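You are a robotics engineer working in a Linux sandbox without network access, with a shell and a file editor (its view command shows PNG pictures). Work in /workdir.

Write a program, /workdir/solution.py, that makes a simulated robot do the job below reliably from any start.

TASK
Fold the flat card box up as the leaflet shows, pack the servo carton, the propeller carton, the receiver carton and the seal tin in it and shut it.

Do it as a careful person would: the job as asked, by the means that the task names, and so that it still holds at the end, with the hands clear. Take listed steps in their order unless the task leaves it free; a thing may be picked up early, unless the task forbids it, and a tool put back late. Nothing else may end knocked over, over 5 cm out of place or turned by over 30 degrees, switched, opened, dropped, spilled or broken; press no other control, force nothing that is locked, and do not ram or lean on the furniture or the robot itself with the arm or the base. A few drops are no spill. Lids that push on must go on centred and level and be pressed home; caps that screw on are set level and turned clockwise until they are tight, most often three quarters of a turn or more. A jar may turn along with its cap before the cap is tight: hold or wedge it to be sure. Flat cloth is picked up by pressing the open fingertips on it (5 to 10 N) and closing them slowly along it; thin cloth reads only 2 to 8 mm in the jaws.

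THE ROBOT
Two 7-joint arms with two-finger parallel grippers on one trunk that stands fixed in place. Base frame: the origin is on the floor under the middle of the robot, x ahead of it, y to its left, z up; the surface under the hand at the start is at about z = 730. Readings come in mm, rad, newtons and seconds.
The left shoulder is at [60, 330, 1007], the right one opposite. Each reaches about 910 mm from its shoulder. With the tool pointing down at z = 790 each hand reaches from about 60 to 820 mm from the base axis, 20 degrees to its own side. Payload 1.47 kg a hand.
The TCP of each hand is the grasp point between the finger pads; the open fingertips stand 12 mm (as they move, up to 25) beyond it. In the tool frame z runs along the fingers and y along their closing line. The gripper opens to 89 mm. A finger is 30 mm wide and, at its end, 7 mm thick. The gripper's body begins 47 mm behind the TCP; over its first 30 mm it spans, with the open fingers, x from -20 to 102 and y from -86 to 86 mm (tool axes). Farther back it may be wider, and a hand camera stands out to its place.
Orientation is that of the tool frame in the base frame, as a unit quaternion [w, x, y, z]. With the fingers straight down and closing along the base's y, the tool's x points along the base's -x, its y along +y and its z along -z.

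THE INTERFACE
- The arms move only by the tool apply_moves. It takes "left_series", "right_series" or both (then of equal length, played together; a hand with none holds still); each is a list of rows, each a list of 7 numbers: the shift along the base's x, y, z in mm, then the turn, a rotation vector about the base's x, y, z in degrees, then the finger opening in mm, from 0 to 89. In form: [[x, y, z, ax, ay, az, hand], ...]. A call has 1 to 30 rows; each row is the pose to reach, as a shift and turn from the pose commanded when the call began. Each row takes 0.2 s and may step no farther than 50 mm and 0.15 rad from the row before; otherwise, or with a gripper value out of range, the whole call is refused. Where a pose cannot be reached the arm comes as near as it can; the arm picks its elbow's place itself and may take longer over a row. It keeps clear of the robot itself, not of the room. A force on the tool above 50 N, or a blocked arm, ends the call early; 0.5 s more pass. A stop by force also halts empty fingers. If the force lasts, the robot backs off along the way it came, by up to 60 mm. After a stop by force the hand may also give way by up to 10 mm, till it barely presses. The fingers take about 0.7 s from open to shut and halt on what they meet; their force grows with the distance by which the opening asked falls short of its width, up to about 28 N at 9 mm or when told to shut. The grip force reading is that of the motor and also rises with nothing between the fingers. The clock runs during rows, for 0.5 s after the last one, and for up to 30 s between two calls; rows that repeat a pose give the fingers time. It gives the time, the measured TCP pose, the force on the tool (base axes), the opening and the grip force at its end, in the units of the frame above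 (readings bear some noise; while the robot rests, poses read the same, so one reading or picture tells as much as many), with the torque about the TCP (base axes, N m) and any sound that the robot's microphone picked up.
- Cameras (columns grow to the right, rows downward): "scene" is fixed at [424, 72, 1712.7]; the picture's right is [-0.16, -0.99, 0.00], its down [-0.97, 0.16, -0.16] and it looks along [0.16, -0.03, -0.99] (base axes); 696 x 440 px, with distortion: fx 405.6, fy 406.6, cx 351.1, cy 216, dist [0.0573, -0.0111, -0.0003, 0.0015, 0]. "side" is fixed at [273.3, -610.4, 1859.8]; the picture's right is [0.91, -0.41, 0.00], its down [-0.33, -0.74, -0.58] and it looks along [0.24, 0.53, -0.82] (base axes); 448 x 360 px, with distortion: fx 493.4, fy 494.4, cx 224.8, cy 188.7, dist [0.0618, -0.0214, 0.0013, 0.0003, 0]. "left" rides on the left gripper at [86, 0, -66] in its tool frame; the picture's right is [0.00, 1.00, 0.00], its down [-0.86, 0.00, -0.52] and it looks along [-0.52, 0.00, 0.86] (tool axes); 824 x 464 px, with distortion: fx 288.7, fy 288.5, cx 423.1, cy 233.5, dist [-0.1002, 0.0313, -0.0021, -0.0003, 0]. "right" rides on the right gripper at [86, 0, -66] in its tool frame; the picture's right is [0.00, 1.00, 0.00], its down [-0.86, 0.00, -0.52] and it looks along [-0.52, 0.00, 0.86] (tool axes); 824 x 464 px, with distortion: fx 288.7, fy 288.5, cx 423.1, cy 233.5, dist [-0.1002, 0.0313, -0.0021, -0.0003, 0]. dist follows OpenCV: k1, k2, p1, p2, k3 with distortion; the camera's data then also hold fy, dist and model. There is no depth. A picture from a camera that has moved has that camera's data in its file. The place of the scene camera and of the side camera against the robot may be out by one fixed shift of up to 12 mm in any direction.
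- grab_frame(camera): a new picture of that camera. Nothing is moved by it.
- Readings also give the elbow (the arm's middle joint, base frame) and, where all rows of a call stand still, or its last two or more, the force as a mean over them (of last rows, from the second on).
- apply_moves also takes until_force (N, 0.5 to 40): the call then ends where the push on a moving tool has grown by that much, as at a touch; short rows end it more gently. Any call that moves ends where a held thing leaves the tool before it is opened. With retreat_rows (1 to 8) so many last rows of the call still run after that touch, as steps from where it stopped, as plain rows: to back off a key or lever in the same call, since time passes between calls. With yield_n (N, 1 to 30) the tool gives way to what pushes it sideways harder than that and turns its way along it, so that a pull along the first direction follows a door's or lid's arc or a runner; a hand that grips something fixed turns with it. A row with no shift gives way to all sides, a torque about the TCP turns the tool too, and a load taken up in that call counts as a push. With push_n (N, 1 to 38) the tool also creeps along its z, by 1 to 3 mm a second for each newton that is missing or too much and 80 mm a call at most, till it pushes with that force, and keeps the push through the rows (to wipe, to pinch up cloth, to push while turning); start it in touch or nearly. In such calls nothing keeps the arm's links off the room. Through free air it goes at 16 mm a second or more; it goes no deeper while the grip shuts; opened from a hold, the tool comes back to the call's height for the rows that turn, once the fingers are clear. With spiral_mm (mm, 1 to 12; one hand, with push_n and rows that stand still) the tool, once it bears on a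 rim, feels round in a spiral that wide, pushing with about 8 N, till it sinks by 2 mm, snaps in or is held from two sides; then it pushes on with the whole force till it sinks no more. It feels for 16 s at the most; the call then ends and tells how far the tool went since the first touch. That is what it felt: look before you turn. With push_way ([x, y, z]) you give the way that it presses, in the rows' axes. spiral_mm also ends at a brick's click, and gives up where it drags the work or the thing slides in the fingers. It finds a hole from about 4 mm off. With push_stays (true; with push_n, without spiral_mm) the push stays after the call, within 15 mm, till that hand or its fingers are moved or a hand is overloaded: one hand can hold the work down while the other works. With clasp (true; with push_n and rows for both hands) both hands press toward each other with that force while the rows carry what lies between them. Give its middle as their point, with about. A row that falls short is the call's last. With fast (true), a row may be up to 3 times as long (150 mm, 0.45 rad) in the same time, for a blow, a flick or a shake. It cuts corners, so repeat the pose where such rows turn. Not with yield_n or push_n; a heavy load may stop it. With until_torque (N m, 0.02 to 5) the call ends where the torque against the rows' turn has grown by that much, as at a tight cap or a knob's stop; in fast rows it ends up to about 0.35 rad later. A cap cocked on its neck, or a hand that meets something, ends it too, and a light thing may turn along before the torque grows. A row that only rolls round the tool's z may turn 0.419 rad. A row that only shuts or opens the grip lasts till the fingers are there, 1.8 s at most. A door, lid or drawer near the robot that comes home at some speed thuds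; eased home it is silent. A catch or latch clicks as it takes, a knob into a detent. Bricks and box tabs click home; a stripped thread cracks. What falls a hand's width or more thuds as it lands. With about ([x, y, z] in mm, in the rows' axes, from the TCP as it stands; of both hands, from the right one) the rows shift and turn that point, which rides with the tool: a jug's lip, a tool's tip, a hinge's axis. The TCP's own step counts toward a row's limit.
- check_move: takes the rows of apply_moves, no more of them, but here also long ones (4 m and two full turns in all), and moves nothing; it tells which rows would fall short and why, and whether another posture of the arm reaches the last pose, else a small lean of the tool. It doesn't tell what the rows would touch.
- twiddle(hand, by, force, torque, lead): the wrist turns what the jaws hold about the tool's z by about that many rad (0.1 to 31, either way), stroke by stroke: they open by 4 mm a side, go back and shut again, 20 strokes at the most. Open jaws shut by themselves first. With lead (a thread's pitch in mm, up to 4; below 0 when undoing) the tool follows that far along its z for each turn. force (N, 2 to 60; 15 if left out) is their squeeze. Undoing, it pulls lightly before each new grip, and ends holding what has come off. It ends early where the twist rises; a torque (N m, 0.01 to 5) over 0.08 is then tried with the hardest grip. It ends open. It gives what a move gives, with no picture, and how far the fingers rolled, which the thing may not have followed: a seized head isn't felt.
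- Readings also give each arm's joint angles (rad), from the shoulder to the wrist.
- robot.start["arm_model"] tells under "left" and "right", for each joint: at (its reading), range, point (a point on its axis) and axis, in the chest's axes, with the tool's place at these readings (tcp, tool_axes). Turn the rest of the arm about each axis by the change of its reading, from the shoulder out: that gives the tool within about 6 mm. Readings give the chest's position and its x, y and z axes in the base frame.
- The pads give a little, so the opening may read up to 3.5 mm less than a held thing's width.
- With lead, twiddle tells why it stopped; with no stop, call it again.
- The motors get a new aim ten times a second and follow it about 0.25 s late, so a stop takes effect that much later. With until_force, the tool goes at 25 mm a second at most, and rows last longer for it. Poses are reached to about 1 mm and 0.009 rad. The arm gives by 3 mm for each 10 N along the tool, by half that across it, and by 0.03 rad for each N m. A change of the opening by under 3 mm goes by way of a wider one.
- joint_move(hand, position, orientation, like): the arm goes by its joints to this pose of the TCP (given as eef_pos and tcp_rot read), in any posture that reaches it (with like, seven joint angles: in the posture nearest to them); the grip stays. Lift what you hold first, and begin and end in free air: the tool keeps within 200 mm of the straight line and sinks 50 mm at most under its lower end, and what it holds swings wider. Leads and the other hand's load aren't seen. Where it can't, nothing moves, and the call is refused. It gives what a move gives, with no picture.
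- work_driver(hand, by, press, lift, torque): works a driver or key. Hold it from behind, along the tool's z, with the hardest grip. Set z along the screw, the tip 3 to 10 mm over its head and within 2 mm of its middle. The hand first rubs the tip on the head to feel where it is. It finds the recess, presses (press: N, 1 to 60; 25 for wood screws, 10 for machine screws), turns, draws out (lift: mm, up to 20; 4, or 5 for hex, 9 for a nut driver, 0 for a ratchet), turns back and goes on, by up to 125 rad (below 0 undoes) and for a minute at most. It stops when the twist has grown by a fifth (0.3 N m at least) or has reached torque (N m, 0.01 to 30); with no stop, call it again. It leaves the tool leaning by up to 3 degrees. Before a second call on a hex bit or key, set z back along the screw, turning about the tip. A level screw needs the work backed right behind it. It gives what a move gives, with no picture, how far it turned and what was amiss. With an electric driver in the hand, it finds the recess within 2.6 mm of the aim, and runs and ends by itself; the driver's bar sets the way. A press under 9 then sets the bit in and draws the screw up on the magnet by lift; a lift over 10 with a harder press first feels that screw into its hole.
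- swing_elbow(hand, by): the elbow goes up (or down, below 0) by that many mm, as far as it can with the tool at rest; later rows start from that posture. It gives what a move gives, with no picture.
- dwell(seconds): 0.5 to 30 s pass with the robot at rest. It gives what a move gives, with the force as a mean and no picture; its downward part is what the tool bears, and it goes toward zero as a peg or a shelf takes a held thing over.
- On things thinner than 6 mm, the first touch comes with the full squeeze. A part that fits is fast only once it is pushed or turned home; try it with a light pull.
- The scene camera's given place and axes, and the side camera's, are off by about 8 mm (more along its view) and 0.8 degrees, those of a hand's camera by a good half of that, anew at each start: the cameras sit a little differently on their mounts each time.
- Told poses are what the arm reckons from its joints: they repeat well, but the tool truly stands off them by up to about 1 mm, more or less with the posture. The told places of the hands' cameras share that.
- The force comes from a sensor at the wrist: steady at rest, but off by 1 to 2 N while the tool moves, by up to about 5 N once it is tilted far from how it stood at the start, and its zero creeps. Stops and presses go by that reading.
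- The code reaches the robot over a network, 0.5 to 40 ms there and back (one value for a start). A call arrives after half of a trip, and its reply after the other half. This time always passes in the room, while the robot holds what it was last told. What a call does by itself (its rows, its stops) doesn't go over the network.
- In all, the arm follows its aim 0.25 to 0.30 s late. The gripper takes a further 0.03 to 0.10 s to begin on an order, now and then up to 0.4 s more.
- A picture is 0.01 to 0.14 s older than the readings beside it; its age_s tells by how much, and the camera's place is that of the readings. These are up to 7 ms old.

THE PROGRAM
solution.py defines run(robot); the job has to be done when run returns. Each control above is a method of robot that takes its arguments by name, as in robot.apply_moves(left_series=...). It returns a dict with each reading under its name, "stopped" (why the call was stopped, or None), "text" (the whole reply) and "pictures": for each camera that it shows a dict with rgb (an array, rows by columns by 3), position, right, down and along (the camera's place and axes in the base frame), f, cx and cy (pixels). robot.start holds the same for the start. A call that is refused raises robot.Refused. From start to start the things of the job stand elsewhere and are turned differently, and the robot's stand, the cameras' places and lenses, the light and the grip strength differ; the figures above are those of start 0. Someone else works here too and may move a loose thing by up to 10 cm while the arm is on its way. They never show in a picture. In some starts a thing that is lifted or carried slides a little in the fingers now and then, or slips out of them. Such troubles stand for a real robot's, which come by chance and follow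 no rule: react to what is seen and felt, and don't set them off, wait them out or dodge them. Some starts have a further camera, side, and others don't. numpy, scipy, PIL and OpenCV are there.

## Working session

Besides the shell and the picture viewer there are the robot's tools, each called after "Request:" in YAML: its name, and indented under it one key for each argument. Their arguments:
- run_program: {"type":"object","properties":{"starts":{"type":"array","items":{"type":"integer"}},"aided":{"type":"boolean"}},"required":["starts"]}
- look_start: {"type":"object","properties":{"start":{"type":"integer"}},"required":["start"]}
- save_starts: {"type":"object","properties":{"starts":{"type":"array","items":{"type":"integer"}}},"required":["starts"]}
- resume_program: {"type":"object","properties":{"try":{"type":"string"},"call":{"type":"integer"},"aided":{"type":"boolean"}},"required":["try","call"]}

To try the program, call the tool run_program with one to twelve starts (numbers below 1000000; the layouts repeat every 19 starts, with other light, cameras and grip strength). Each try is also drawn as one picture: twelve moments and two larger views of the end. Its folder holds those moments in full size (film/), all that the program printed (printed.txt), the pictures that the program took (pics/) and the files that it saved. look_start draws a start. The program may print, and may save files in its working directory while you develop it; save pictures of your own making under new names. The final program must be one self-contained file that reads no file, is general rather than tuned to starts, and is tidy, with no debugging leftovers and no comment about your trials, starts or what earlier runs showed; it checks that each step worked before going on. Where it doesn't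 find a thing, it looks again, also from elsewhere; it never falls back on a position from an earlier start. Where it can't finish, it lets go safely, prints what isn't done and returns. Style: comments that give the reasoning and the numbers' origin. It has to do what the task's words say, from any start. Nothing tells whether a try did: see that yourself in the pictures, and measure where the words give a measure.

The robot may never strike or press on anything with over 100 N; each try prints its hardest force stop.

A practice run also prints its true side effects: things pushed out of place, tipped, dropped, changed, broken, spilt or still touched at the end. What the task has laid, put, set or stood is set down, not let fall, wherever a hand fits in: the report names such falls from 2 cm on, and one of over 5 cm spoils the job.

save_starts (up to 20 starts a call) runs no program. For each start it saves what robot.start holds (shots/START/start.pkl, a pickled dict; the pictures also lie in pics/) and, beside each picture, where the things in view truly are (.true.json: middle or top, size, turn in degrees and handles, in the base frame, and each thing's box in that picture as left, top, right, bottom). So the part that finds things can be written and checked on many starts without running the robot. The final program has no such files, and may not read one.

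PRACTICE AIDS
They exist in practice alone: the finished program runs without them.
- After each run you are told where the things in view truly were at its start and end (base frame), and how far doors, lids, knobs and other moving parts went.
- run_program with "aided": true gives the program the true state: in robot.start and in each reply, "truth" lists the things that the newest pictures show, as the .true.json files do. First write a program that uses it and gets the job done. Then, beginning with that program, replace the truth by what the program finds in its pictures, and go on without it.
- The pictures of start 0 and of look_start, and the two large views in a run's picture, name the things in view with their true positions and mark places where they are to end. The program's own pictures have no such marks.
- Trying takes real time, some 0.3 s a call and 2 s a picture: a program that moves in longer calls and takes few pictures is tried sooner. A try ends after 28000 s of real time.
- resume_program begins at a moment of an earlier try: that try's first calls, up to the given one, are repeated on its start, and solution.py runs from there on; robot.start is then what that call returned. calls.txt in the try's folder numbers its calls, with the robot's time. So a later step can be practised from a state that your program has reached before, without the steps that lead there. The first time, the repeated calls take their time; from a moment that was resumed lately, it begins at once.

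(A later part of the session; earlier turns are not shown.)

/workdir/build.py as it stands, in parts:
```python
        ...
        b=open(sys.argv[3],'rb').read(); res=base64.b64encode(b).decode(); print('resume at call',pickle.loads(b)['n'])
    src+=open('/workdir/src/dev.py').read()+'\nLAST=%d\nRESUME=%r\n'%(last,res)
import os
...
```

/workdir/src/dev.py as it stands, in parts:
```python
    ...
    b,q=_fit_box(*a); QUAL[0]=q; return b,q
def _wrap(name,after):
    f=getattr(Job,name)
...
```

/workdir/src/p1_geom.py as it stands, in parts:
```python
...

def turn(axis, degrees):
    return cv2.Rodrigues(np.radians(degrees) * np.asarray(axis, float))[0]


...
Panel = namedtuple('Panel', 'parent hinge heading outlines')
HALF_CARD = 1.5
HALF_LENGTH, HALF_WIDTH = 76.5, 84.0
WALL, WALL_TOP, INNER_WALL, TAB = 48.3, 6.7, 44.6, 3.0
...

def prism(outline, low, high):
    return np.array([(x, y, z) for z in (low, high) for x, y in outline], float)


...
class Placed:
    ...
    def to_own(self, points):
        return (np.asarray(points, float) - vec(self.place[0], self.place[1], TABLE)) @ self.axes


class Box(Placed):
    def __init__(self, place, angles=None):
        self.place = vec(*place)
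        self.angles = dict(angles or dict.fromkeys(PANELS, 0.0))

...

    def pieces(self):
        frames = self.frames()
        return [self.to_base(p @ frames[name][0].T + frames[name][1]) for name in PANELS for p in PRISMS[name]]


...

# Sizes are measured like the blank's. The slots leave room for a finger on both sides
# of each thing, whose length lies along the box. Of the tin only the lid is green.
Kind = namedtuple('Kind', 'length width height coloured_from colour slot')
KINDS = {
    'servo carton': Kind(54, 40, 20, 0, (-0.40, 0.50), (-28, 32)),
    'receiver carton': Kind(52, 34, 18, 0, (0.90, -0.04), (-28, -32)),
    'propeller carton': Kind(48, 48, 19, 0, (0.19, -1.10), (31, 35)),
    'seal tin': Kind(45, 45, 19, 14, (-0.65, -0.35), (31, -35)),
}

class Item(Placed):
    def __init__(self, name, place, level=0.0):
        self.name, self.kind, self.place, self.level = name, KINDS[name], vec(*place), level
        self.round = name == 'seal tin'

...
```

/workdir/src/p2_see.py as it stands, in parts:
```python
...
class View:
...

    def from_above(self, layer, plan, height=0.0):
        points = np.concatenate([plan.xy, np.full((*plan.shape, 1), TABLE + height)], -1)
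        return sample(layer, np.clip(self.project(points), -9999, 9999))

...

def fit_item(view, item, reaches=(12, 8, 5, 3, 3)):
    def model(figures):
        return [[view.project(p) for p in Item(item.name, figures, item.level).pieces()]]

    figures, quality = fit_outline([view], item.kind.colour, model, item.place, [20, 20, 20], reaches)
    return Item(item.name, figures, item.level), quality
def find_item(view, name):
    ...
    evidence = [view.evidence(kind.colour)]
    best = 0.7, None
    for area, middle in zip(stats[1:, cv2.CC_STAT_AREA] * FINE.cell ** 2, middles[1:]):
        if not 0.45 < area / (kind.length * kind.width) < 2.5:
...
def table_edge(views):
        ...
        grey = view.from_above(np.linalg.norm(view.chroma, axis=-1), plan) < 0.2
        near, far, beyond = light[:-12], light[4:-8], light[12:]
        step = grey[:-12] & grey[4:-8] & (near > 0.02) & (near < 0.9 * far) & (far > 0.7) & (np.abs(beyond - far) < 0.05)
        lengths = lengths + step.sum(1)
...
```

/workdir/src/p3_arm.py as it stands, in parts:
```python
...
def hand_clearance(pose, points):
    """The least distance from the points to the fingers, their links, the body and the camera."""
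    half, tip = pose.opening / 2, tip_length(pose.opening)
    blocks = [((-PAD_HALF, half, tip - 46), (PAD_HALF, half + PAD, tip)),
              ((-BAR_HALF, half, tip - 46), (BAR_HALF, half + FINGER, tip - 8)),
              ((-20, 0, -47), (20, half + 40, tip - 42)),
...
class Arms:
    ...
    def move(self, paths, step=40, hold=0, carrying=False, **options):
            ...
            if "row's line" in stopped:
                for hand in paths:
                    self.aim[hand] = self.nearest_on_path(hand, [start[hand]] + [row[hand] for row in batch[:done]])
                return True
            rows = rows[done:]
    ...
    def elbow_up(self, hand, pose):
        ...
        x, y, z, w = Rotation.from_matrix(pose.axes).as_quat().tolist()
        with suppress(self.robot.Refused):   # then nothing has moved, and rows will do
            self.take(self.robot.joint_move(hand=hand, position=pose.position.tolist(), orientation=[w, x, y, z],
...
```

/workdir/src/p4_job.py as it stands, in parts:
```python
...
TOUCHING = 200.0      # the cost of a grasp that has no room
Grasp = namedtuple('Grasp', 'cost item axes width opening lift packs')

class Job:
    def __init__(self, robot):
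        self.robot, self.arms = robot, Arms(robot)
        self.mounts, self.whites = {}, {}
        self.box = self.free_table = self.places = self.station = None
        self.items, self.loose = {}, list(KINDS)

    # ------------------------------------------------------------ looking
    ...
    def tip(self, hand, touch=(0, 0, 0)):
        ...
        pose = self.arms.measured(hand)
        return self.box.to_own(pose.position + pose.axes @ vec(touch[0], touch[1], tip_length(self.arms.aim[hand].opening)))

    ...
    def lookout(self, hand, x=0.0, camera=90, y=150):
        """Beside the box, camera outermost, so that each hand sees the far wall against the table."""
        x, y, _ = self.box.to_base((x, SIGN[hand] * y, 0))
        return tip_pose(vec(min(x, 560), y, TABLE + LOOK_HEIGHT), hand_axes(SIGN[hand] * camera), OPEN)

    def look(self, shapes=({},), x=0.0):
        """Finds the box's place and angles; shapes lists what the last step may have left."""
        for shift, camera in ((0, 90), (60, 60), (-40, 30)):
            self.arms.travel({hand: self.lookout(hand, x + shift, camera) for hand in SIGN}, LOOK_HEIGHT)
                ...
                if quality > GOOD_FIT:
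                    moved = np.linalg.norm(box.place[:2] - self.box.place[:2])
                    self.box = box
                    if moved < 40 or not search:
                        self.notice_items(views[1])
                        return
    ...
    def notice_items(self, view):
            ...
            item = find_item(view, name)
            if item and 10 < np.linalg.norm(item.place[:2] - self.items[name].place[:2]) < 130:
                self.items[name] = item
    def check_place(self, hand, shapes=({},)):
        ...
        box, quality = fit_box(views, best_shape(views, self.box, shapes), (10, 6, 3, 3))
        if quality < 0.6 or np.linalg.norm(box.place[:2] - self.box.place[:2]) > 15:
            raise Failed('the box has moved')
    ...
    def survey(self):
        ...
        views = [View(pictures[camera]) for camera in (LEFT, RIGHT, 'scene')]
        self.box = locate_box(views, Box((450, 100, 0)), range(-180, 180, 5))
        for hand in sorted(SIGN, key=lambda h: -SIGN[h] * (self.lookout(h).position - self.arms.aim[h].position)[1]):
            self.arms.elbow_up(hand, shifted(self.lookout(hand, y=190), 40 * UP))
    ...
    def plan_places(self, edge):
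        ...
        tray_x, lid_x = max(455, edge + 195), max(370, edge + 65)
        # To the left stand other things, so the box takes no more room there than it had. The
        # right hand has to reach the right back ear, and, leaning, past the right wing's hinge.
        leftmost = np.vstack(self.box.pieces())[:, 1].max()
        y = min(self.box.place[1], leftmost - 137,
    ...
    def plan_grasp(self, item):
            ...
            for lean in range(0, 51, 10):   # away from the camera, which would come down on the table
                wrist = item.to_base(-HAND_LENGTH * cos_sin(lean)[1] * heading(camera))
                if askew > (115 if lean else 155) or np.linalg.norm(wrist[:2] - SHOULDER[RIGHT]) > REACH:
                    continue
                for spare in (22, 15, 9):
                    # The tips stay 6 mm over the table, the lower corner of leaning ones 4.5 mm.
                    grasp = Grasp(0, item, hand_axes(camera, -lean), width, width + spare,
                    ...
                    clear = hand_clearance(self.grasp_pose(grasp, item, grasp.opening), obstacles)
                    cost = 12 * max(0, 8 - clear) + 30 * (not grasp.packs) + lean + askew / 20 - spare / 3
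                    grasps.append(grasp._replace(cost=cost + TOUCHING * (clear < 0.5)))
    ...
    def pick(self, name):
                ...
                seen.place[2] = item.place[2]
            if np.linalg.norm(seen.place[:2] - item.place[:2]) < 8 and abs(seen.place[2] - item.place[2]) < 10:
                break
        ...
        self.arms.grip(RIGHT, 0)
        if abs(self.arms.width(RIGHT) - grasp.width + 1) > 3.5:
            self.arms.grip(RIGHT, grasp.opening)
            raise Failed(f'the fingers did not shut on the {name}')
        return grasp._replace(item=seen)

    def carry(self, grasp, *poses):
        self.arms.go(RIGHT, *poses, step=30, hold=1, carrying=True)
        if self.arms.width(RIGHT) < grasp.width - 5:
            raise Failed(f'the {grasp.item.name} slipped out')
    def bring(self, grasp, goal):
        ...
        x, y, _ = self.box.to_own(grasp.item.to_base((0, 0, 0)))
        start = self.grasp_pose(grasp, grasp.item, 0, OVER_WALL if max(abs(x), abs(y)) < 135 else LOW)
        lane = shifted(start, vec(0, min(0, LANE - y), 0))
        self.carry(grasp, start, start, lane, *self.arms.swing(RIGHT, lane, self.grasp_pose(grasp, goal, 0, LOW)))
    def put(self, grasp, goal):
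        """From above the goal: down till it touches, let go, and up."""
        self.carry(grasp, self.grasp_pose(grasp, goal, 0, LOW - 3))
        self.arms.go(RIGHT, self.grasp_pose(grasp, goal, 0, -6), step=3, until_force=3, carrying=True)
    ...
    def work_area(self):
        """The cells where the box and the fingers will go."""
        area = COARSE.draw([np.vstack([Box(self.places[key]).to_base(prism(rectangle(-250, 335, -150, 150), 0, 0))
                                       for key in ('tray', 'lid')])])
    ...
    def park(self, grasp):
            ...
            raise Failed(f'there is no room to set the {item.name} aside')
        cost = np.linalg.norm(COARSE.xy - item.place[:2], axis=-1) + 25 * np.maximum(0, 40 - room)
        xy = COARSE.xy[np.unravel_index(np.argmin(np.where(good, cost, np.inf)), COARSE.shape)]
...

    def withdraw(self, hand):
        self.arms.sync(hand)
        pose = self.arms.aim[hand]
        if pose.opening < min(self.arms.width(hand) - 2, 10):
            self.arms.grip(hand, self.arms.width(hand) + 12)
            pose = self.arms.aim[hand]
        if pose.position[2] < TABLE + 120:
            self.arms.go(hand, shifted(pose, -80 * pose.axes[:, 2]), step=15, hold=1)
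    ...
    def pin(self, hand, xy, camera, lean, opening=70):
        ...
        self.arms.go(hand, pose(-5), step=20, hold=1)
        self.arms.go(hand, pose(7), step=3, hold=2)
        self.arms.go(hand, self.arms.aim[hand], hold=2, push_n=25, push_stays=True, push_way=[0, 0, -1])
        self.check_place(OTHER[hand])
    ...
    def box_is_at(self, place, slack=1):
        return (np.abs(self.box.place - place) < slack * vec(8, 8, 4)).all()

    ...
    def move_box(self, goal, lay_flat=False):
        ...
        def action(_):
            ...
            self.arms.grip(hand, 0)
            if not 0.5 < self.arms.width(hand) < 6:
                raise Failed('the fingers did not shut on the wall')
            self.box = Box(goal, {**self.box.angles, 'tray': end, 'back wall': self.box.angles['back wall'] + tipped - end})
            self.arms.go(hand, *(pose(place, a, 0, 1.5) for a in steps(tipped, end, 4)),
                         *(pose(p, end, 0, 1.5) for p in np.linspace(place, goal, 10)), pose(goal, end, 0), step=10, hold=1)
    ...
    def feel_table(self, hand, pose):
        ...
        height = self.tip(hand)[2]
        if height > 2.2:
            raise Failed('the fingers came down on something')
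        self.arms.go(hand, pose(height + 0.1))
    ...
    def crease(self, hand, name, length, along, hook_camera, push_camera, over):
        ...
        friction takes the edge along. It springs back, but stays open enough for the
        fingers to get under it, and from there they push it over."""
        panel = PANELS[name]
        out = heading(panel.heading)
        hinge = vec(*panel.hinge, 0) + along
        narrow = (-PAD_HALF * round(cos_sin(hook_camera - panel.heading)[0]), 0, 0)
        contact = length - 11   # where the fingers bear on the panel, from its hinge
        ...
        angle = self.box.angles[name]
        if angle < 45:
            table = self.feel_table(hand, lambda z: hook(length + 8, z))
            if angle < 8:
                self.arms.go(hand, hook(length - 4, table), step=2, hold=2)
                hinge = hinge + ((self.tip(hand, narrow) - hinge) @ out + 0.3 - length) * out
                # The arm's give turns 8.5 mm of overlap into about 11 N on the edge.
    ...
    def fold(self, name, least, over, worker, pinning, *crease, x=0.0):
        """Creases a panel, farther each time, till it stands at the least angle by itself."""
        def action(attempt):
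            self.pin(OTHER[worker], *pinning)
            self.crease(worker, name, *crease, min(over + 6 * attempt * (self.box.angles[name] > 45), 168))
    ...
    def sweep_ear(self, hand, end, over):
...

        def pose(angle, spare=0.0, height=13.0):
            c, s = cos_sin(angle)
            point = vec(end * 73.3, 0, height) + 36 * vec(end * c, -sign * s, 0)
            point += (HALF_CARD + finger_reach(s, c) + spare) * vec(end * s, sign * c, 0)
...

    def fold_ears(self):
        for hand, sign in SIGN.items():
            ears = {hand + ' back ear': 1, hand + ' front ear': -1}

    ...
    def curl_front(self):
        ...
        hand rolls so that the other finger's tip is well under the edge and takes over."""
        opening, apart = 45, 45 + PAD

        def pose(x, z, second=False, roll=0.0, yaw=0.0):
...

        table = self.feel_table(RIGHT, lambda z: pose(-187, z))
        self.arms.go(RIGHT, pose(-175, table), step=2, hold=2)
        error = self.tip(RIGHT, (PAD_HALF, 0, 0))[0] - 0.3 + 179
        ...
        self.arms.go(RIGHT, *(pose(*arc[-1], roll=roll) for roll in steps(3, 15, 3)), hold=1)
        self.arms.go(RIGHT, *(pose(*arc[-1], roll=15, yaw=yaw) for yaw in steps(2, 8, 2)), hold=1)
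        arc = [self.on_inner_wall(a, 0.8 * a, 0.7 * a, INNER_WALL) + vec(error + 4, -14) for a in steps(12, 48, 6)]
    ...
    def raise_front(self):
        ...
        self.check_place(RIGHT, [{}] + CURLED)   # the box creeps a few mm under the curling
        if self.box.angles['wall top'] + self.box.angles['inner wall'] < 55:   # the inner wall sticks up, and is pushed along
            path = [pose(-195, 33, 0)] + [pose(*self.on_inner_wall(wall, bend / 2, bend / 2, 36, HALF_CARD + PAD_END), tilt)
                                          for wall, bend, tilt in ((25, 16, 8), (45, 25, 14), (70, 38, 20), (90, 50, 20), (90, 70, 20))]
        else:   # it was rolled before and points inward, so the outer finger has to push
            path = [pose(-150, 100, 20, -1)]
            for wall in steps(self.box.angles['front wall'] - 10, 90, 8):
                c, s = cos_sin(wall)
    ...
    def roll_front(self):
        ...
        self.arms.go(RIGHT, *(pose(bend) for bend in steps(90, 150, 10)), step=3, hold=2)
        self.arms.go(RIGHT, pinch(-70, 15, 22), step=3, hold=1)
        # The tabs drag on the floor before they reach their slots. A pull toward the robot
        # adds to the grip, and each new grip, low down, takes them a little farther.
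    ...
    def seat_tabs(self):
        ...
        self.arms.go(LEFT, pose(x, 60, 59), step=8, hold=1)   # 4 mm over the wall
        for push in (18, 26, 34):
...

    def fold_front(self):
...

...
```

```bash
cd /workdir; python3 - <<'EOF'
s=open('src/p4_job.py').read()
a=s.index("    def check_packing(self):"); b=s.index("    def shut_lid(self, _):")
s=s[:a]+'''    def check_packing(self, tidy):
        """Looks into the box from right over it. What is not in there stays to be packed. So
        does a thing that has fallen in, if tidy is asked for and the fingers can get at it."""
        self.arms.travel({RIGHT: self.at((0, 26, 150), hand_axes(-90), OPEN)}, LOOK_HEIGHT)
        view, loose = self.view(RIGHT), []
        inside = FINE.draw([self.box.to_base(prism(rectangle(-66, 70, -80, 80), 0, 0))]) > 0
        for name, kind in KINDS.items():
            area = (view.from_above(view.match(kind.colour), FINE, kind.height)[inside] > 0.7).sum() * FINE.cell ** 2
            is_in = area > 0.25 * kind.length * kind.width   # print, and neighbours, hide some of the colour
            if is_in and name not in self.loose:
                continue
            item = find_item(view, name)
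            if item:
                item.level = FLOOR * is_in
                self.items[name] = item
            if not is_in or (tidy and item and self.plan_grasp(item).cost < TOUCHING):
                loose.append(name)
        self.loose = loose

    def pack_one(self, name):
        grasp = self.pick(name)
        if not grasp.packs:   # it is set down where it can be taken the right way
            self.park(grasp)
            return
        x, y = KINDS[name].slot

        def goal(across):
            return Item(name, (*self.box.to_base((x, across, 0))[:2], self.box.place[2] - camera_heading(grasp.axes)), FLOOR)

        def room(across):
            return min([55] + [goal(across).distance(other) for other in self.items.values() if other.name != name])

        y = max((y, -y), key=room)   # the far slot while it is free, so that nothing is carried over a packed thing
        self.bring(grasp, goal(LANE))
        try:
            self.check_place(LEFT)
        except Failed:
            self.park(grasp._replace(item=goal(LANE)))
            raise
        self.carry(grasp, *(self.grasp_pose(grasp, goal(across), 0, OVER_WALL) for across in (-150, -150, y)))
        self.put(grasp, goal(y))
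        self.loose.remove(name)

    def pack(self):
        def effort(name):   # near things first, which clears the way for the others
            return self.plan_grasp(self.items[name]).cost + self.items[name].distance(self.box) / 5

        self.find_items(KINDS)
        for attempt in range(2 * TRIES):
            try:
                self.bring_back()
                self.arms.travel({LEFT: self.lookout(LEFT, y=240)})
                for _ in range(3 * len(KINDS)):
                    if self.loose:
                        self.pack_one(min(self.loose, key=effort))
            except Failed as trouble:
                self.recover(trouble)
                self.look()
                self.arms.travel({LEFT: self.lookout(LEFT, y=240)})
            self.check_packing(tidy=attempt < TRIES)
            if not self.loose:
                return
        raise Failed('not packed: ' + ', '.join(self.loose))

'''+s[b:]
s=s.replace('''            raise Failed(f'the fingers did not shut on the {name}')
        return''','''            raise Failed(f'the fingers did not shut on the {name}')
        held, quality = fit_item(self.view(RIGHT), seen)
        if quality < 0.4 or held.distance(seen) > 8:   # the slots have 8 mm to spare
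            self.arms.grip(RIGHT, grasp.opening)
            raise Failed(f'the {name} is not held by its middle')
        return''')
s=s.replace("if np.linalg.norm(seen.place[:2] - item.place[:2]) < 8 and","if seen.distance(item) < 8 and")
s=s.replace("10 < np.linalg.norm(item.place[:2] - self.items[name].place[:2]) < 130","10 < item.distance(self.items[name]) < 130")
s=s.replace("moved = np.linalg.norm(box.place[:2] - self.box.place[:2])","moved = box.distance(self.box)")
s=s.replace("if quality < 0.6 or np.linalg.norm(box.place[:2] - self.box.place[:2]) > 15:","if quality < 0.5 or box.distance(self.box) > 15:")
open('src/p4_job.py','w').write(s)
s=open('src/p1_geom.py').read()
s=s.replace('''TABLE)) @ self.axes
''','''TABLE)) @ self.axes

    def distance(self, other):
        return np.linalg.norm(self.place[:2] - other.place[:2])
''')
s=s.replace("HALF_CARD = 1.5\n","HALF_CARD, FLOOR = 1.5, 3.0\n")
s=s.replace("(-28, -32)","(-28, 32)").replace("(31, -35)","(31, 35)")
s=s.replace('''# Sizes are measured like the blank's. The slots leave room for a finger on both sides
# of each thing, whose length lies along the box. Of the tin only the lid is green.''','''# Sizes are measured like the blank's; of the tin only the lid is green. A thing is packed
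# with its length along the box, at (x, y) or (x, -y), which leaves a finger room on both sides.''')
open('src/p1_geom.py','w').write(s)
s=open('src/dev.py').read()
s=s.replace("def _wrap(name,after):","""_fit_item=fit_item
def fit_item(v,i,*a):
    b,q=_fit_item(v,i,*a)
    if sys._getframe(1).f_code.co_name=='pick': note('fit_item:%d %s q%.2f d%.1f'%(sys._getframe(1).f_lineno,i.name[:4],q,b.distance(i)))
    return b,q
def _wrap(name,after):""")
open('src/dev.py','w').write(s)
EOF
cat > src/exp1.py <<'EOF'
# drops a thing on purpose at given box-frame y, and mis-aims one grasp
DROPS=eval(open('/dev/null').read() or '%s')
_carry=Job.carry
def carry(self,grasp,*poses):
    n=grasp.item.name
    if n in DROPS and len(poses)==3:
        y=DROPS.pop(n); p=poses[1]; q=shifted(p,self.box.axes@vec(0,y+150,0))
        self.arms.go(RIGHT,poses[0],p,q,step=30,hold=1); self.arms.grip(RIGHT,grasp.width+14); self.arms.wait(1)
        T=self.robot.truth; self.view(RIGHT); t=T.get(n); print('dropped',n,y,t and (self.box.to_own(t['centre']),t.get('tilt')))
        raise Failed('test drop')
    return _carry(self,grasp,*poses)
Job.carry=carry
EOF
cp src/exp1.py /tmp/exp_drop.tpl
cat > mkdrop.sh <<'EOF'
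python3 - "$1" <<'PY'
import sys
t=open('/tmp/exp_drop.tpl').read().replace("eval(open('/dev/null').read() or '%s')",sys.argv[1])
open('/workdir/src/exp1.py','w').write(t)
PY
EXP=exp1.py python3 build.py dev $2 $3
EOF
bash mkdrop.sh "{'servo carton':-55,'propeller carton':-100,'seal tin':-75}" 9 runs/048_start50/state7.pkl
```

```text
resume at call 306
```

Request:
resume_program:
  try: "048_start50"
  call: 306
  aided: true

```text
start 50: the program ran to its end; ended at 1106 s after 221 calls; force stops 0; side effects: seal tin was let fall 4 cm into its place; picture: runs/049_start50/film.png
truly, at the start (base frame, mm): flat card box middle [389.0, 165.0, 731.0], turned -98.0 degrees; servo carton middle [286.0, -154.0, 740.0], turned -1.0 degrees; flat card box inside top [391.0, 165.0, 733.0], turned -98.0 degrees; propeller carton middle [384.0, -30.0, 739.0], turned 79.0 degrees; receiver carton middle [414.0, -125.0, 739.0], turned -109.0 degrees; seal tin middle [565.0, -91.0, 739.0], turned -49.0 degrees; flat card box back wall middle [489.0, 151.0, 731.0], turned to -0.0 degrees (shut 90.0, open 0.0); flat card box left side middle [404.0, 272.0, 731.0], turned to 0.0 degrees (shut 90.0, open 0.0); flat card box left back ear middle [504.0, 258.0, 731.0], turned to 0.0 degrees (shut 90.0, open 0.0); flat card box front wall middle [289.0, 179.0, 731.0], turned to -0.0 degrees (shut 90.0, open 0.0); flat card box right side middle [374.0, 58.0, 731.0], turned to 0.0 degrees (shut 90.0, open 0.0); flat card box right back ear middle [473.0, 44.0, 731.0], turned to 0.0 degrees (shut 90.0, open 0.0); flat card box left front ear middle [303.0, 286.0, 731.0], turned to -0.0 degrees (shut 90.0, open 0.0); flat card box wall top middle [262.0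, 183.0, 731.0], turned to -0.0 degrees (shut 90.0, open 0.0); flat card box lid middle [584.0, 137.0, 731.0], turned to 0.0 degrees (shut 90.0, open 0.0); blue test plug middle [437.0, 367.0, 736.0], turned 90.0 degrees
truly, at the end (base frame, mm): flat card box middle [372.0, 166.0, 731.0], turned -90.0 degrees; servo carton middle [286.0, -154.0, 740.0], turned -1.0 degrees; flat card box inside top [373.0, 166.0, 733.0], turned -90.0 degrees; propeller carton middle [404.0, 202.0, 742.0], turned -90.0 degrees; receiver carton middle [345.0, 200.0, 742.0], turned -180.0 degrees; seal tin middle [401.0, 106.0, 755.0], turned -17.0 degrees; flat card box wall top middle [298.0, 166.0, 780.0], turned to 86.4 degrees (shut 90.0, open 0.0); flat card box left side middle [372.0, 250.0, 756.0], turned to 90.1 degrees (shut 90.0, open 0.0); flat card box inner wall middle [302.0, 166.0, 756.0], turned to 92.7 degrees (shut 90.0, open 0.0); flat card box left back ear middle [445.0, 224.0, 755.0], turned to 88.7 degrees (shut 90.0, open 0.0); flat card box left front ear middle [298.0, 221.0, 755.0], turned to 89.6 degrees (shut 90.0, open 0.0); flat card box front wall middle [295.0, 166.0, 756.0], turned to 89.4 degrees (shut 90.0, open 0.0); flat card box right front ear middle [298.0, 112.0, 755.0], turned to 89.6 degrees (shut 90.0, open 0.0); flat card box right side middle [372.0, 82.0, 756.0], turned to 90.1 degrees (shut 90.0, open 0.0); flat card box right back ear middle [446.0, 110.0, 755.0], turned to 88.5 degrees (shut 90.0, open 0.0); flat card box back wall middle [467.0, 167.0, 746.0], turned to 37.9 degrees (shut 90.0, open 0.0)
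truly, parts that move: flat card box back wall turns from 90 (shut) to 0 (open) degrees: -0 at the start, -0.1 to 38 on the way, 37.9 at the end; flat card box left side turns from 90 (shut) to 0 (open) degrees: 0 at the start, 0 to 147.8 on the way, 90.1 at the end; flat card box left back ear turns from 90 (shut) to 0 (open) degrees: 0 at the start, -33.2 to 153.2 on the way, 88.7 at the end; flat card box front wall turns from 90 (shut) to 0 (open) degrees: -0 at the start, -0 to 90.6 on the way, 89.4 at the end; flat card box right side turns from 90 (shut) to 0 (open) degrees: 0 at the start, 0 to 147.1 on the way, 90.1 at the end; flat card box right back ear turns from 90 (shut) to 0 (open) degrees: 0 at the start, -29.9 to 152.7 on the way, 88.5 at the end; flat card box left front ear turns from 90 (shut) to 0 (open) degrees: -0 at the start, -33.2 to 150.1 on the way, 89.6 at the end; flat card box wall top turns from 90 (shut) to 0 (open) degrees: -0 at the start, -0 to 98.1 on the way, 86.4 at the end
dropped propeller carton -100 (array([  30.4, -156.7,    9. ]), 180)
Trying again: test drop
dropped seal tin -75 (array([ 28.8, -61.4,  25. ]), 87)
Trying again: test drop
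Trying again: not found: seal tin
Trying again: not found: seal tin
Trying again: not found: seal tin
Trying again: not found: seal tin
Trying again: not found: seal tin
Trying again: not found: seal tin
Stopped in packing : not packed: servo carton, seal tin
end calls 527 t=1106 real 580 (372,166,0) t0 LS=90 RS=90 FW=89 BW=38 LBE=89 LFE=90 RFE=90 RBE=88 WT=86 IW=93 LID=-1 FL=72 LW=94 RW=90
```

```bash
cd /workdir; python3 lg.py 049 7 7 | grep -E "fit_item|loose|Trying|dropped|check_packing #" | head -24 | cut -c1-170; ls runs/049_start50/pics | grep png | sed -n 1,40p | tr '\n' ' '
```

```text
fit_item:833 prop q0.99 d0.9
fit_item:853 prop q0.73 d0.9
dropped propeller carton -100 (array([30.4, -156.7, 9.]), 180)
Trying again: test drop
check_packing #331 serv [285.6 -154.4 2.9] e[-0.4 -0.4] rece [413.8 -125.3 69.6] e[-0.2 -0.3] prop [402.7 11. -90.2] e[0.7 1.] seal [566.1 -89.6 -79.2] e[1.1 1.4]
loose ['servo carton', 'receiver carton', 'propeller carton', 'seal tin']
fit_item:833 prop q0.76 d0.9
fit_item:853 prop q0.59 d2.2
fit_item:833 rece q0.99 d1.4
fit_item:853 rece q0.98 d1.5
fit_item:833 seal q1.00 d1.8
fit_item:853 seal q1.00 d0.6
dropped seal tin -75 (array([28.8, -61.4, 25.]), 87)
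Trying again: test drop
check_packing #382 serv [285.6 -154.4 2.9] e[-0.4 -0.4] rece [344.4 199.4 -0.1] e[-0.6 -0.6] prop [403. 201.7 -180.] e[-1. -0.3] seal [567.4 -90.8 -79.2] e[166.4 -196.8]
loose ['servo carton', 'seal tin']
fit_item:833 seal q0.00 d0.0
Trying again: not found: seal tin
check_packing #406 serv [285.6 -154.4 2.9] e[-0.4 -0.4] rece [344.4 199.4 -0.1] e[-0.6 -0.6] prop [403. 201.7 -180.] e[-1. -0.3] seal [567.4 -90.8 -79.2] e[166.4 -196.8]
loose ['servo carton', 'seal tin']
fit_item:833 seal q0.00 d0.0
Trying again: not found: seal tin
check_packing #430 serv [285.6 -154.4 2.9] e[-0.4 -0.4] rece [344.4 199.4 -0.1] e[-0.6 -0.6] prop [403. 201.7 -180.] e[-1. -0.3] seal [567.4 -90.8 -79.2] e[166.4 -196.8]
loose ['servo carton', 'seal tin']
351_right.png 356_right.png 359_right.png 363_right.png 365_left.png 369_right.png 373_left.png 374_right.png 377_right.png 383_right.png 387_right.png 389_left.png 397_right.png 401_right.png 403_left.png 412_right.png 416_right.png 418_left.png 422_right.png 426_left.png 427_right.png 430_right.png 435_right.png 439_right.png 441_right.png 444_right.png 446_right.png 449_right.png 451_left.png 452_right.png 455_right.png 460_right.png 463_right.png 465_right.png 469_right.png 471_right.png 474_right.png 476_left.png 477_right.png 480_right.png 
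```

```bash
cd /workdir; cat > /tmp/c4.py <<'EOF'
exec(open('/workdir/off.py').read())
d='/workdir/runs/049_start50/pics/'
ims=[np.array(Image.open(d+f).convert('RGB'))[::-1,::-1] for f in ('363_right.png','374_right.png','426_left.png','430_right.png')]
save(ims,2)
EOF
python3 /tmp/c4.py
```

```text
(no output)
```

View /tmp/m1.png

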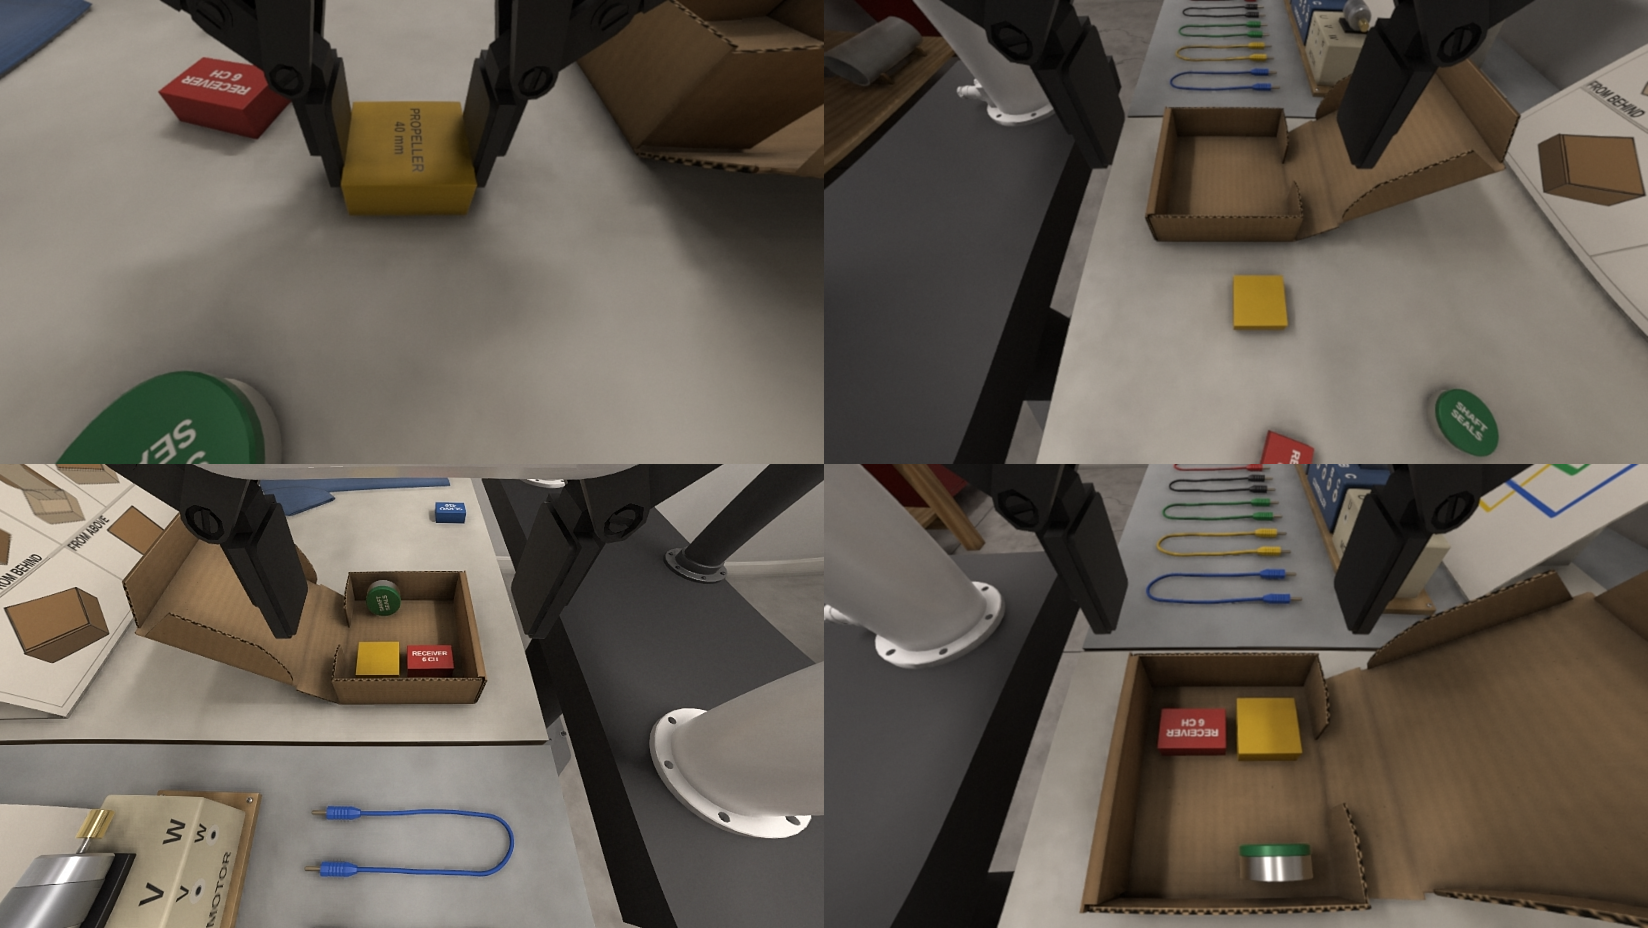

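```bash
cd /workdir; python3 - <<'EOF'
s=open('src/p4_job.py').read()
def rep(a,b):
    global s
    assert s.count(a)==1,(s.count(a),a)
    s=s.replace(a,b)
rep('''            area = (view.from_above(view.match(kind.colour), FINE, kind.height)[inside] > 0.7).sum() * FINE.cell ** 2
            is_in = area > 0.25 * kind.length * kind.width   # print, and neighbours, hide some of the colour
            if is_in and name not in self.loose:
                continue
            item = find_item(view, name)
            if item:
                item.level = FLOOR * is_in
                self.items[name] = item
            if not is_in''','''            patch = FINE.xy[inside & (view.from_above(view.match(kind.colour), FINE, kind.height) > 0.7)]
            is_in = len(patch) * FINE.cell ** 2 > 120   # mm2: half of what the tin shows if it stands on its rim
            if is_in and name not in self.loose:
                continue
            item = find_item(view, name)
            if item:
                self.items[name] = Item(name, item.place, FLOOR * is_in)
            elif is_in:   # it is on edge or aslant; the others have to keep off it
                self.items[name] = Item(name, (*patch.mean(0), 0), FLOOR)
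            if not is_in''')
rep("(tidy and item and self.plan_grasp(item).cost < TOUCHING)","(tidy and item and self.plan_grasp(self.items[name]).cost < TOUCHING)")
rep("if quality < 0.4 or held","if quality < 0.3 or held")
rep('''        if pose.opening < min(self.arms.width(hand) - 2, 10):
            self.arms.grip(hand, self.arms.width(hand) + 12)
            pose = self.arms.aim[hand]
''','''        width = self.arms.width(hand)
        if pose.opening < min(width - 2, 10):   # the fingers are shut on something
            if width > 30:   # a carton or the tin, which is set down first
                self.arms.go(hand, shifted(pose, UP * (TABLE + tip_length(width) - pose.position[2])), step=4, until_force=3)
            self.arms.grip(hand, width + 12)
            pose = self.arms.aim[hand]
''')
rep("Box((450, 100, 0)), range","Box((*views[2].position[:2], 0)), range")
open('src/p4_job.py','w').write(s)
EOF
cat > /tmp/c5.py <<'EOF'
exec(open('/workdir/off.py').read())
import re,os
def areas(v,box):
    inside = FINE.draw([box.to_base(prism(rectangle(-66, 70, -80, 80), 0, 0))]) > 0
    return [int((inside&(v.from_above(v.match(k.colour), FINE, k.height)>0.7)).sum()*4) for k in KINDS.values()]
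st=state('048_start50',7); box=Box((372,166,0))
for f in ('377','430'): print(f,areas(vw('/workdir/runs/049_start50/pics/%s_right.png'%f,st),box))
# stray yellow: card-coloured cells in the packed boxes, away from the propeller carton
for d in sorted(glob.glob('/workdir/runs/048*')):
    st=pickle.load(open(d+'/state8.pkl','rb')); box=Box(*st['box']); best=None
    for x in sorted(glob.glob(d+'/pics/*_right.png'))[-8:]:
        dd=np.linalg.norm(box.to_own(vec(*json.load(open(x.replace('.png','.json')))['position']))-vec(0,-60,228))
        if best is None or dd<best[0]: best=dd,x
    v=vw(best[1],st); inside = FINE.draw([box.to_base(prism(rectangle(-66, 70, -80, 80), 0, 0))]) > 0; o=[]
    for n,k in KINDS.items():
        it=Item(n,*st['items'][n]); own=cv2.dilate(FINE.draw(it.pieces()),disc(6))>0
        o.append(int((inside&~own&(v.from_above(v.match(k.colour), FINE, k.height)>0.7)).sum()*4))
    print(d[18:],areas(v,box),o)
EOF
python3 /tmp/c5.py
```

```text
377 [0, 0, 0, 0]
430 [0, 1644, 2712, 264]
start38 [1592, 1420, 2564, 1184] [0, 0, 0, 0]
start41 [1548, 1336, 2456, 1176] [0, 0, 0, 0]
start43 [1612, 1368, 2404, 1232] [0, 0, 0, 0]
start44 [1688, 1488, 2576, 1244] [0, 0, 0, 0]
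start45 [1616, 1372, 2496, 1136] [0, 0, 0, 0]
start46 [1640, 1360, 2676, 1232] [0, 0, 0, 0]
start48 [1628, 1344, 2540, 1124] [0, 0, 0, 0]
start50 [1708, 1464, 2696, 1216] [0, 0, 0, 0]
start52 [1656, 1380, 2524, 1236] [0, 0, 0, 0]
start54 [0, 0, 0, 1252] [0, 0, 0, 0]
start55 [1660, 1392, 2308, 1216] [0, 0, 0, 0]
start56 [1704, 1492, 2556, 1252] [0, 0, 0, 0]
```

```bash
cd /workdir; python3 build.py final; cp solution.py /tmp/before.py; python3 - <<'EOF'
def edit(f,pairs):
    s=open(f).read()
    for a,b in pairs:
        assert s.count(a)==1,(s.count(a),a)
        s=s.replace(a,b)
    open(f,'w').write(s)
edit('src/p1_geom.py',[
('''def turn(axis, degrees):
''','''def turn(axis, degrees):
    """A rotation matrix; with degrees = 1 the axis is a rotation vector in degrees."""
'''),
('''def prism(outline, low, high):
''','''def prism(outline, low, high):
    """The outline's corners at two heights, the lower ones first."""
'''),
('''class Box(Placed):
''','''class Box(Placed):
    """The blank, with each crease bent inward by its angle."""

'''),
('''    def pieces(self):
        frames = self.frames()
''','''    def pieces(self):
        """The corners of its convex parts, in the base frame."""
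        frames = self.frames()
'''),
('''class Item(Placed):
''','''class Item(Placed):
    """A carton or the tin; level is the height of its underside over the table."""

'''),
])
edit('src/p2_see.py',[
('''    def from_above(self, layer, plan, height=0.0):
''','''    def from_above(self, layer, plan, height=0.0):
        """A layer of the picture as it falls on a plane at this height over the table."""
'''),
('''def fit_item(view, item, reaches=(12, 8, 5, 3, 3)):
    def model''','''def fit_item(view, item):
    """Refines the place of a thing that is known to about 12 pixels."""
    def model'''),
("item.place, [20, 20, 20], reaches)","item.place, [20, 20, 20], (12, 8, 5, 3, 3))"),
("    best = 0.7, None\n","    best = 0.7, None   # the least share of its outline that has to lie on an edge\n"),
("        near, far, beyond = light[:-12], light[4:-8], light[12:]\n","        near, far, beyond = light[:-12], light[4:-8], light[12:]   # 0, 8 and 24 mm along x\n"),
])
edit('src/p3_arm.py',[
('''    half, tip = pose.opening / 2, tip_length(pose.opening)
''','''    half, tip = pose.opening / 2, tip_length(pose.opening)
    # Half of the hand in tool axes, from the robot's data and its own pictures: pad, bar, links, body, wrist, camera.
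'''),
('''                for hand in paths:
                    self.sync(hand)
                # Card''','''                for hand in paths:
                    self.sync(hand)
                # Card'''),
('''        with suppress(self.robot.Refused):''','''        # The joints between those two are about as in an arm that reaches down to the table.
        with suppress(self.robot.Refused):'''),
])
edit('src/p4_job.py',[
("Grasp = namedtuple(","# axes are the hand's in the thing's frame, lift is the tips' height over its underside, and\n# packs tells whether the thing can go into its slot in this grasp.\nGrasp = namedtuple("),
('''        self.mounts, self.whites = {}, {}
        self.box = self.free_table = self.places = self.station = None
        self.items, self.loose = {}, list(KINDS)
''','''        self.mounts, self.whites = {}, {}          # of the hand cameras; see View
        self.box = self.free_table = None
        self.places = self.station = None          # where the box is worked on, and where it belongs now
        self.items, self.loose = {}, list(KINDS)   # the things as last seen, and the names of those not packed
'''),
('''        x, y, _ = self.box.to_base((x, SIGN[hand] * y, 0))
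        return tip_pose(vec(min(x, 560), y,''','''        x, y, _ = self.box.to_base((x, SIGN[hand] * y, 0))
        # Beyond x = 560 an arm is stretched at this height.
        return tip_pose(vec(min(x, 560), y,'''),
('''        """Finds the box's place and angles; shapes lists what the last step may have left."""
''','''        """Finds the box's place and angles, from up to three pairs of viewpoints about its point x.
        shapes lists the angles that the last step may have left."""
'''),
("                    if moved < 40 or not search:\n","                    if moved < 40 or not search:   # else it is looked at again from its new place\n"),
('''        if quality < 0.5 or box.distance(self.box) > 15:''','''        # The hands hide much of the outline now, so less of it is asked for.
        if quality < 0.5 or box.distance(self.box) > 15:'''),
('''        for hand in sorted(SIGN, key=lambda h: -SIGN[h]''','''        # The hand that has to go outward goes first, and so makes way for the other.
        for hand in sorted(SIGN, key=lambda h: -SIGN[h]'''),
('''        # To the left stand other things, so the box takes no more room there than it had. The
        # right hand has to reach the right back ear, and, leaning, past the right wing's hinge.
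''','''        # To the left stand other things, so the blank (132 mm to each side) takes no more room there than
        # it had. The right hand has to reach the right back ear, at (117, -84), and the right wing, at (200, -50).
'''),
('''                wrist = item.to_base(-HAND_LENGTH * cos_sin(lean)[1] * heading(camera))
''','''                wrist = item.to_base(-HAND_LENGTH * cos_sin(lean)[1] * heading(camera))
                # The last joint ends at 175 degrees, and a lean uses up some of that.
'''),
("                for spare in (22, 15, 9):\n","                for spare in (22, 15, 9):   # of the opening over the width\n"),
("                    cost = 12 * max(0, 8 - clear)","                    # Room (8 mm is plenty) counts most, then sparing a second grasp, then comfort.\n                    cost = 12 * max(0, 8 - clear)"),
("        if abs(self.arms.width(RIGHT) - grasp.width + 1) > 3.5:\n","        if abs(self.arms.width(RIGHT) - grasp.width + 1) > 3.5:   # the pads give, so it reads a little less\n"),
('''    def carry(self, grasp, *poses):
''','''    def carry(self, grasp, *poses):
        """Moves the right hand, and checks that the thing is still in it."""
'''),
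("        start = self.grasp_pose(grasp, grasp.item, 0, OVER_WALL if max(abs(x), abs(y)) < 135 else LOW)\n",
 "        near_wall = max(abs(x), abs(y)) < 135\n        start = self.grasp_pose(grasp, grasp.item, 0, OVER_WALL if near_wall else LOW)\n"),
('''        """From above the goal: down till it touches, let go, and up."""
''','''        """From above the goal: down till it touches, since it may have slid in the fingers; let go, and up."""
'''),
('''        """The cells where the box and the fingers will go."""
''','''        """The cells where the box and the fingers will go: the blank's outline, with 70 mm more
        ahead for the front hook, 27 mm behind for the flap's and 18 mm to the sides."""
'''),
('''        cost = np.linalg.norm(COARSE.xy - item.place[:2], axis=-1) + 25''','''        # room is the way to the nearest cell that is not free; with 40 mm any of the things lies wholly on free ones.
        cost = np.linalg.norm(COARSE.xy - item.place[:2], axis=-1) + 25'''),
('''    def withdraw(self, hand):
''','''    def withdraw(self, hand):
        """Opens the fingers if they hold something, and backs a low hand out along them."""
'''),
('''        self.arms.go(hand, pose(7), step=3, hold=2)
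''','''        self.arms.go(hand, pose(7), step=3, hold=2)   # the arm's give makes about 10 N of that
        # Friction then holds against the 11 N of a hook; the force stop is at 50 N.
'''),
('''        return (np.abs(self.box.place - place) < slack * vec(8, 8, 4)).all()''','''        """The places are planned with 8 mm and 4 degrees to spare."""
        return (np.abs(self.box.place - place) < slack * vec(8, 8, 4)).all()'''),
("            if not 0.5 < self.arms.width(hand) < 6:\n","            if not 0.5 < self.arms.width(hand) < 6:   # one layer of card\n"),
('''            self.arms.go(hand, *(pose(place, a, 0, 1.5) for a''','''            # It is raised by 1.5 mm, so that it glides.
            self.arms.go(hand, *(pose(place, a, 0, 1.5) for a'''),
("        if height > 2.2:\n","        if height > 2.2:   # more than the arm's error, less than the card\n"),
('''        fingers to get under it, and from there they push it over."""
''','''        fingers to get under it, and from there they push it over.

        length is the panel's, from hinge to edge, and along shifts the spot along the hinge.
        The two cameras are the hand's headings while it hooks and while it pushes."""
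'''),
('''        if angle < 45:
            table =''','''        if angle < 45:   # too low for the fingers to come down behind it
            table ='''),
("            if angle < 8:\n                self.arms.go(hand, hook(length - 4, table), step=2, hold=2)\n","            if angle < 8:   # and too flat for them to get under it\n                self.arms.go(hand, hook(length - 4, table), step=2, hold=2)\n                # Where the fingers halt is the edge, which corrects the cameras' error.\n"),
('''        """Creases a panel, farther each time, till it stands at the least angle by itself."""
''','''        """Creases a panel, farther each time, till it stands at the least angle by itself.
        pinning holds the arguments of pin for the other hand, crease those of crease."""
'''),
('''        def pose(angle, spare=0.0, height=13.0):
''','''        def pose(angle, spare=0.0, height=13.0):
            # 36 mm from the hinge the ear has its full height still; the tips stay 10 mm over the floor.
'''),
('''    def fold_ears(self):
''','''    def fold_ears(self):
        """From 70 degrees on, the front and back wall push the ears the rest of the way."""
'''),
('''        opening, apart = 45, 45 + PAD
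''','''        opening, apart = 45, 45 + PAD   # wide enough for a roll of 15 degrees to lower the second tip by 13 mm
'''),
('''        table = self.feel_table(RIGHT, lambda z: pose(-187, z))
''','''        # The tab's edge is at x = -179. The finger feels the table 8 mm off it, then the edge itself.
        table = self.feel_table(RIGHT, lambda z: pose(-187, z))
'''),
('''        self.arms.go(RIGHT, *(pose(*arc[-1], roll=15, yaw=yaw) for''','''        # The yaw brings the second finger 7 mm in under the edge. It then rises 14 mm below the edge's arc.
        self.arms.go(RIGHT, *(pose(*arc[-1], roll=15, yaw=yaw) for'''),
('''        if self.box.angles['wall top'] + self.box.angles['inner wall'] < 55:   # the inner wall sticks up, and is pushed along
            path = [pose(-195, 33, 0)] + [pose(*self.on_inner_wall(wall, bend / 2, bend / 2, 36, HALF_CARD + PAD_END), tilt)
                                          for wall, bend, tilt in ((25, 16, 8), (45, 25, 14), (70, 38, 20), (90, 50, 20), (90, 70, 20))]
''','''        if self.box.angles['wall top'] + self.box.angles['inner wall'] < 55:
            # The inner wall sticks up, and is pushed along. The two upper creases take half of the bend each.
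            path = [pose(-195, 33, 0)]
            for wall, bend, tilt in ((25, 16, 8), (45, 25, 14), (70, 38, 20), (90, 50, 20), (90, 70, 20)):
                path.append(pose(*self.on_inner_wall(wall, bend / 2, bend / 2, 36, HALF_CARD + PAD_END), tilt))
'''),
('''        self.arms.go(RIGHT, pinch(-70, 15, 22), step=3, hold=1)
''','''        self.arms.go(RIGHT, pinch(-70, 15, 22), step=3, hold=1)   # the double wall's middle will be at x = -73
'''),
('''        for push in (18, 26, 34):
''','''        for push in (18, 26, 34):   # no harder than the tabs need
'''),
('''    def fold_front(self):
''','''    def fold_front(self):
        """The tabs cannot be seen in their slots, so it is their click that tells."""
'''),
('''        def pose(angle, overlap):
            c, s = cos_sin(angle)
''','''        def pose(angle, overlap):
            # A fingertip bears on the front wall, 35 mm up it. The overlap gives the friction that lifts it.
            c, s = cos_sin(angle)
'''),
('''        self.move_box(self.places['lid'])
        self.until(''','''        self.move_box(self.places['lid'])
        # The crease keeps some 40 degrees, and either the tray or the lid stays up; shutting bends it the rest of the way.
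        self.until('''),
('''        # The wings must stand square or more, or they land on the sides.''','''        # The other hand pins the lid, on the far side from the panel.
        # The wings must stand square or more, or they land on the sides.'''),
('''        self.arms.travel({RIGHT: self.at((0, 26, 150), hand_axes(-90), OPEN)}, LOOK_HEIGHT)
''','''        self.arms.travel({RIGHT: self.at((0, 26, 150), hand_axes(-90), OPEN)}, LOOK_HEIGHT)   # no wall hides the floor from here
'''),
('''        def room(across):
''','''        def room(across):   # 55 mm between two middles is enough
'''),
('''        def on_lid(back, lid, along, off=0.0):
''','''        def on_lid(back, lid, along, off=0.0):
            """(x, z) of a point on the lid's outside, this far along it and off it."""
'''),
('''        self.arms.go(RIGHT, right(-79, 35), step=8, hold=1)
''','''        self.arms.go(RIGHT, right(-79, 35), step=8, hold=1)   # just touching the front wall
'''),
('''        self.arms.go(RIGHT, right(-110, 35), right(-110, 105), hold=1)
''','''        # From here on the left hand's push points down enough to hold the box by itself.
        self.arms.go(RIGHT, right(-110, 35), right(-110, 105), hold=1)
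        # With the lid at 63 degrees the flap swings clear over the front wall, and can be bent in past square.
'''),
('''        lids = (68, 72, 76, 80)
''','''        lids = (68, 72, 76, 80)   # by the last of these the flap's edge is behind the wall
'''),
('''        self.arms.go(RIGHT, right(-60, 100, near_corner), right(-60, 62, near_corner), hold=1)
''','''        # The shut lid's top is at z = 51, so 49 presses it home; it is held so while its creases set.
        self.arms.go(RIGHT, right(-60, 100, near_corner), right(-60, 62, near_corner), hold=1)
'''),
('''    def shut(self):
''','''    def shut(self):
        """The two angles add up to 180 degrees when the lid lies level."""
'''),
])
EOF
python3 build.py final; python3 - <<'EOF'
import ast,difflib
def norm(f):
    t=ast.parse(open(f).read())
    for n in ast.walk(t):
        if isinstance(n,(ast.FunctionDef,ast.ClassDef,ast.Module)) and isinstance(n.body[0],ast.Expr) and isinstance(getattr(n.body[0],'value',None),ast.Constant): n.body=n.body[1:]
    return ast.unparse(t).split('\n')
for l in difflib.unified_diff(norm('/tmp/before.py'),norm('/workdir/solution.py'),n=0,lineterm=''): print(l[:200])
EOF
awk 'length>130{print FILENAME": "FNR": "length}' src/p[1-4]*.py; python3 -m pyflakes solution.py 2>&1 | head; wc -l solution.py
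```

```text
--- 
+++ 
@@ -279 +279 @@
-def fit_item(view, item, reaches=(12, 8, 5, 3, 3)):
+def fit_item(view, item):
@@ -283 +283 @@
-    figures, quality = fit_outline([view], item.kind.colour, model, item.place, [20, 20, 20], reaches)
+    figures, quality = fit_outline([view], item.kind.colour, model, item.place, [20, 20, 20], (12, 8, 5, 3, 3))
@@ -480 +480,2 @@
-        self.box = self.free_table = self.places = self.station = None
+        self.box = self.free_table = None
+        self.places = self.station = None
@@ -647 +648,2 @@
-        start = self.grasp_pose(grasp, grasp.item, 0, OVER_WALL if max(abs(x), abs(y)) < 135 else LOW)
+        near_wall = max(abs(x), abs(y)) < 135
+        start = self.grasp_pose(grasp, grasp.item, 0, OVER_WALL if near_wall else LOW)
@@ -921 +923,3 @@
-            path = [pose(-195, 33, 0)] + [pose(*self.on_inner_wall(wall, bend / 2, bend / 2, 36, HALF_CARD + PAD_END), tilt) for wall, bend, tilt in ((25, 16, 8), (45, 25, 14), (70, 38, 20), (90, 50,
+            path = [pose(-195, 33, 0)]
+            for wall, bend, tilt in ((25, 16, 8), (45, 25, 14), (70, 38, 20), (90, 50, 20), (90, 70, 20)):
+                path.append(pose(*self.on_inner_wall(wall, bend / 2, bend / 2, 36, HALF_CARD + PAD_END), tilt))
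src/p2_see.py: 127: 133
src/p3_arm.py: 182: 131
src/p4_job.py: 276: 137
src/p4_job.py: 380: 134
src/p4_job.py: 581: 133
src/p4_job.py: 788: 133
src/p4_job.py: 803: 133
python3.13: No module named pyflakes
1478 solution.py
```

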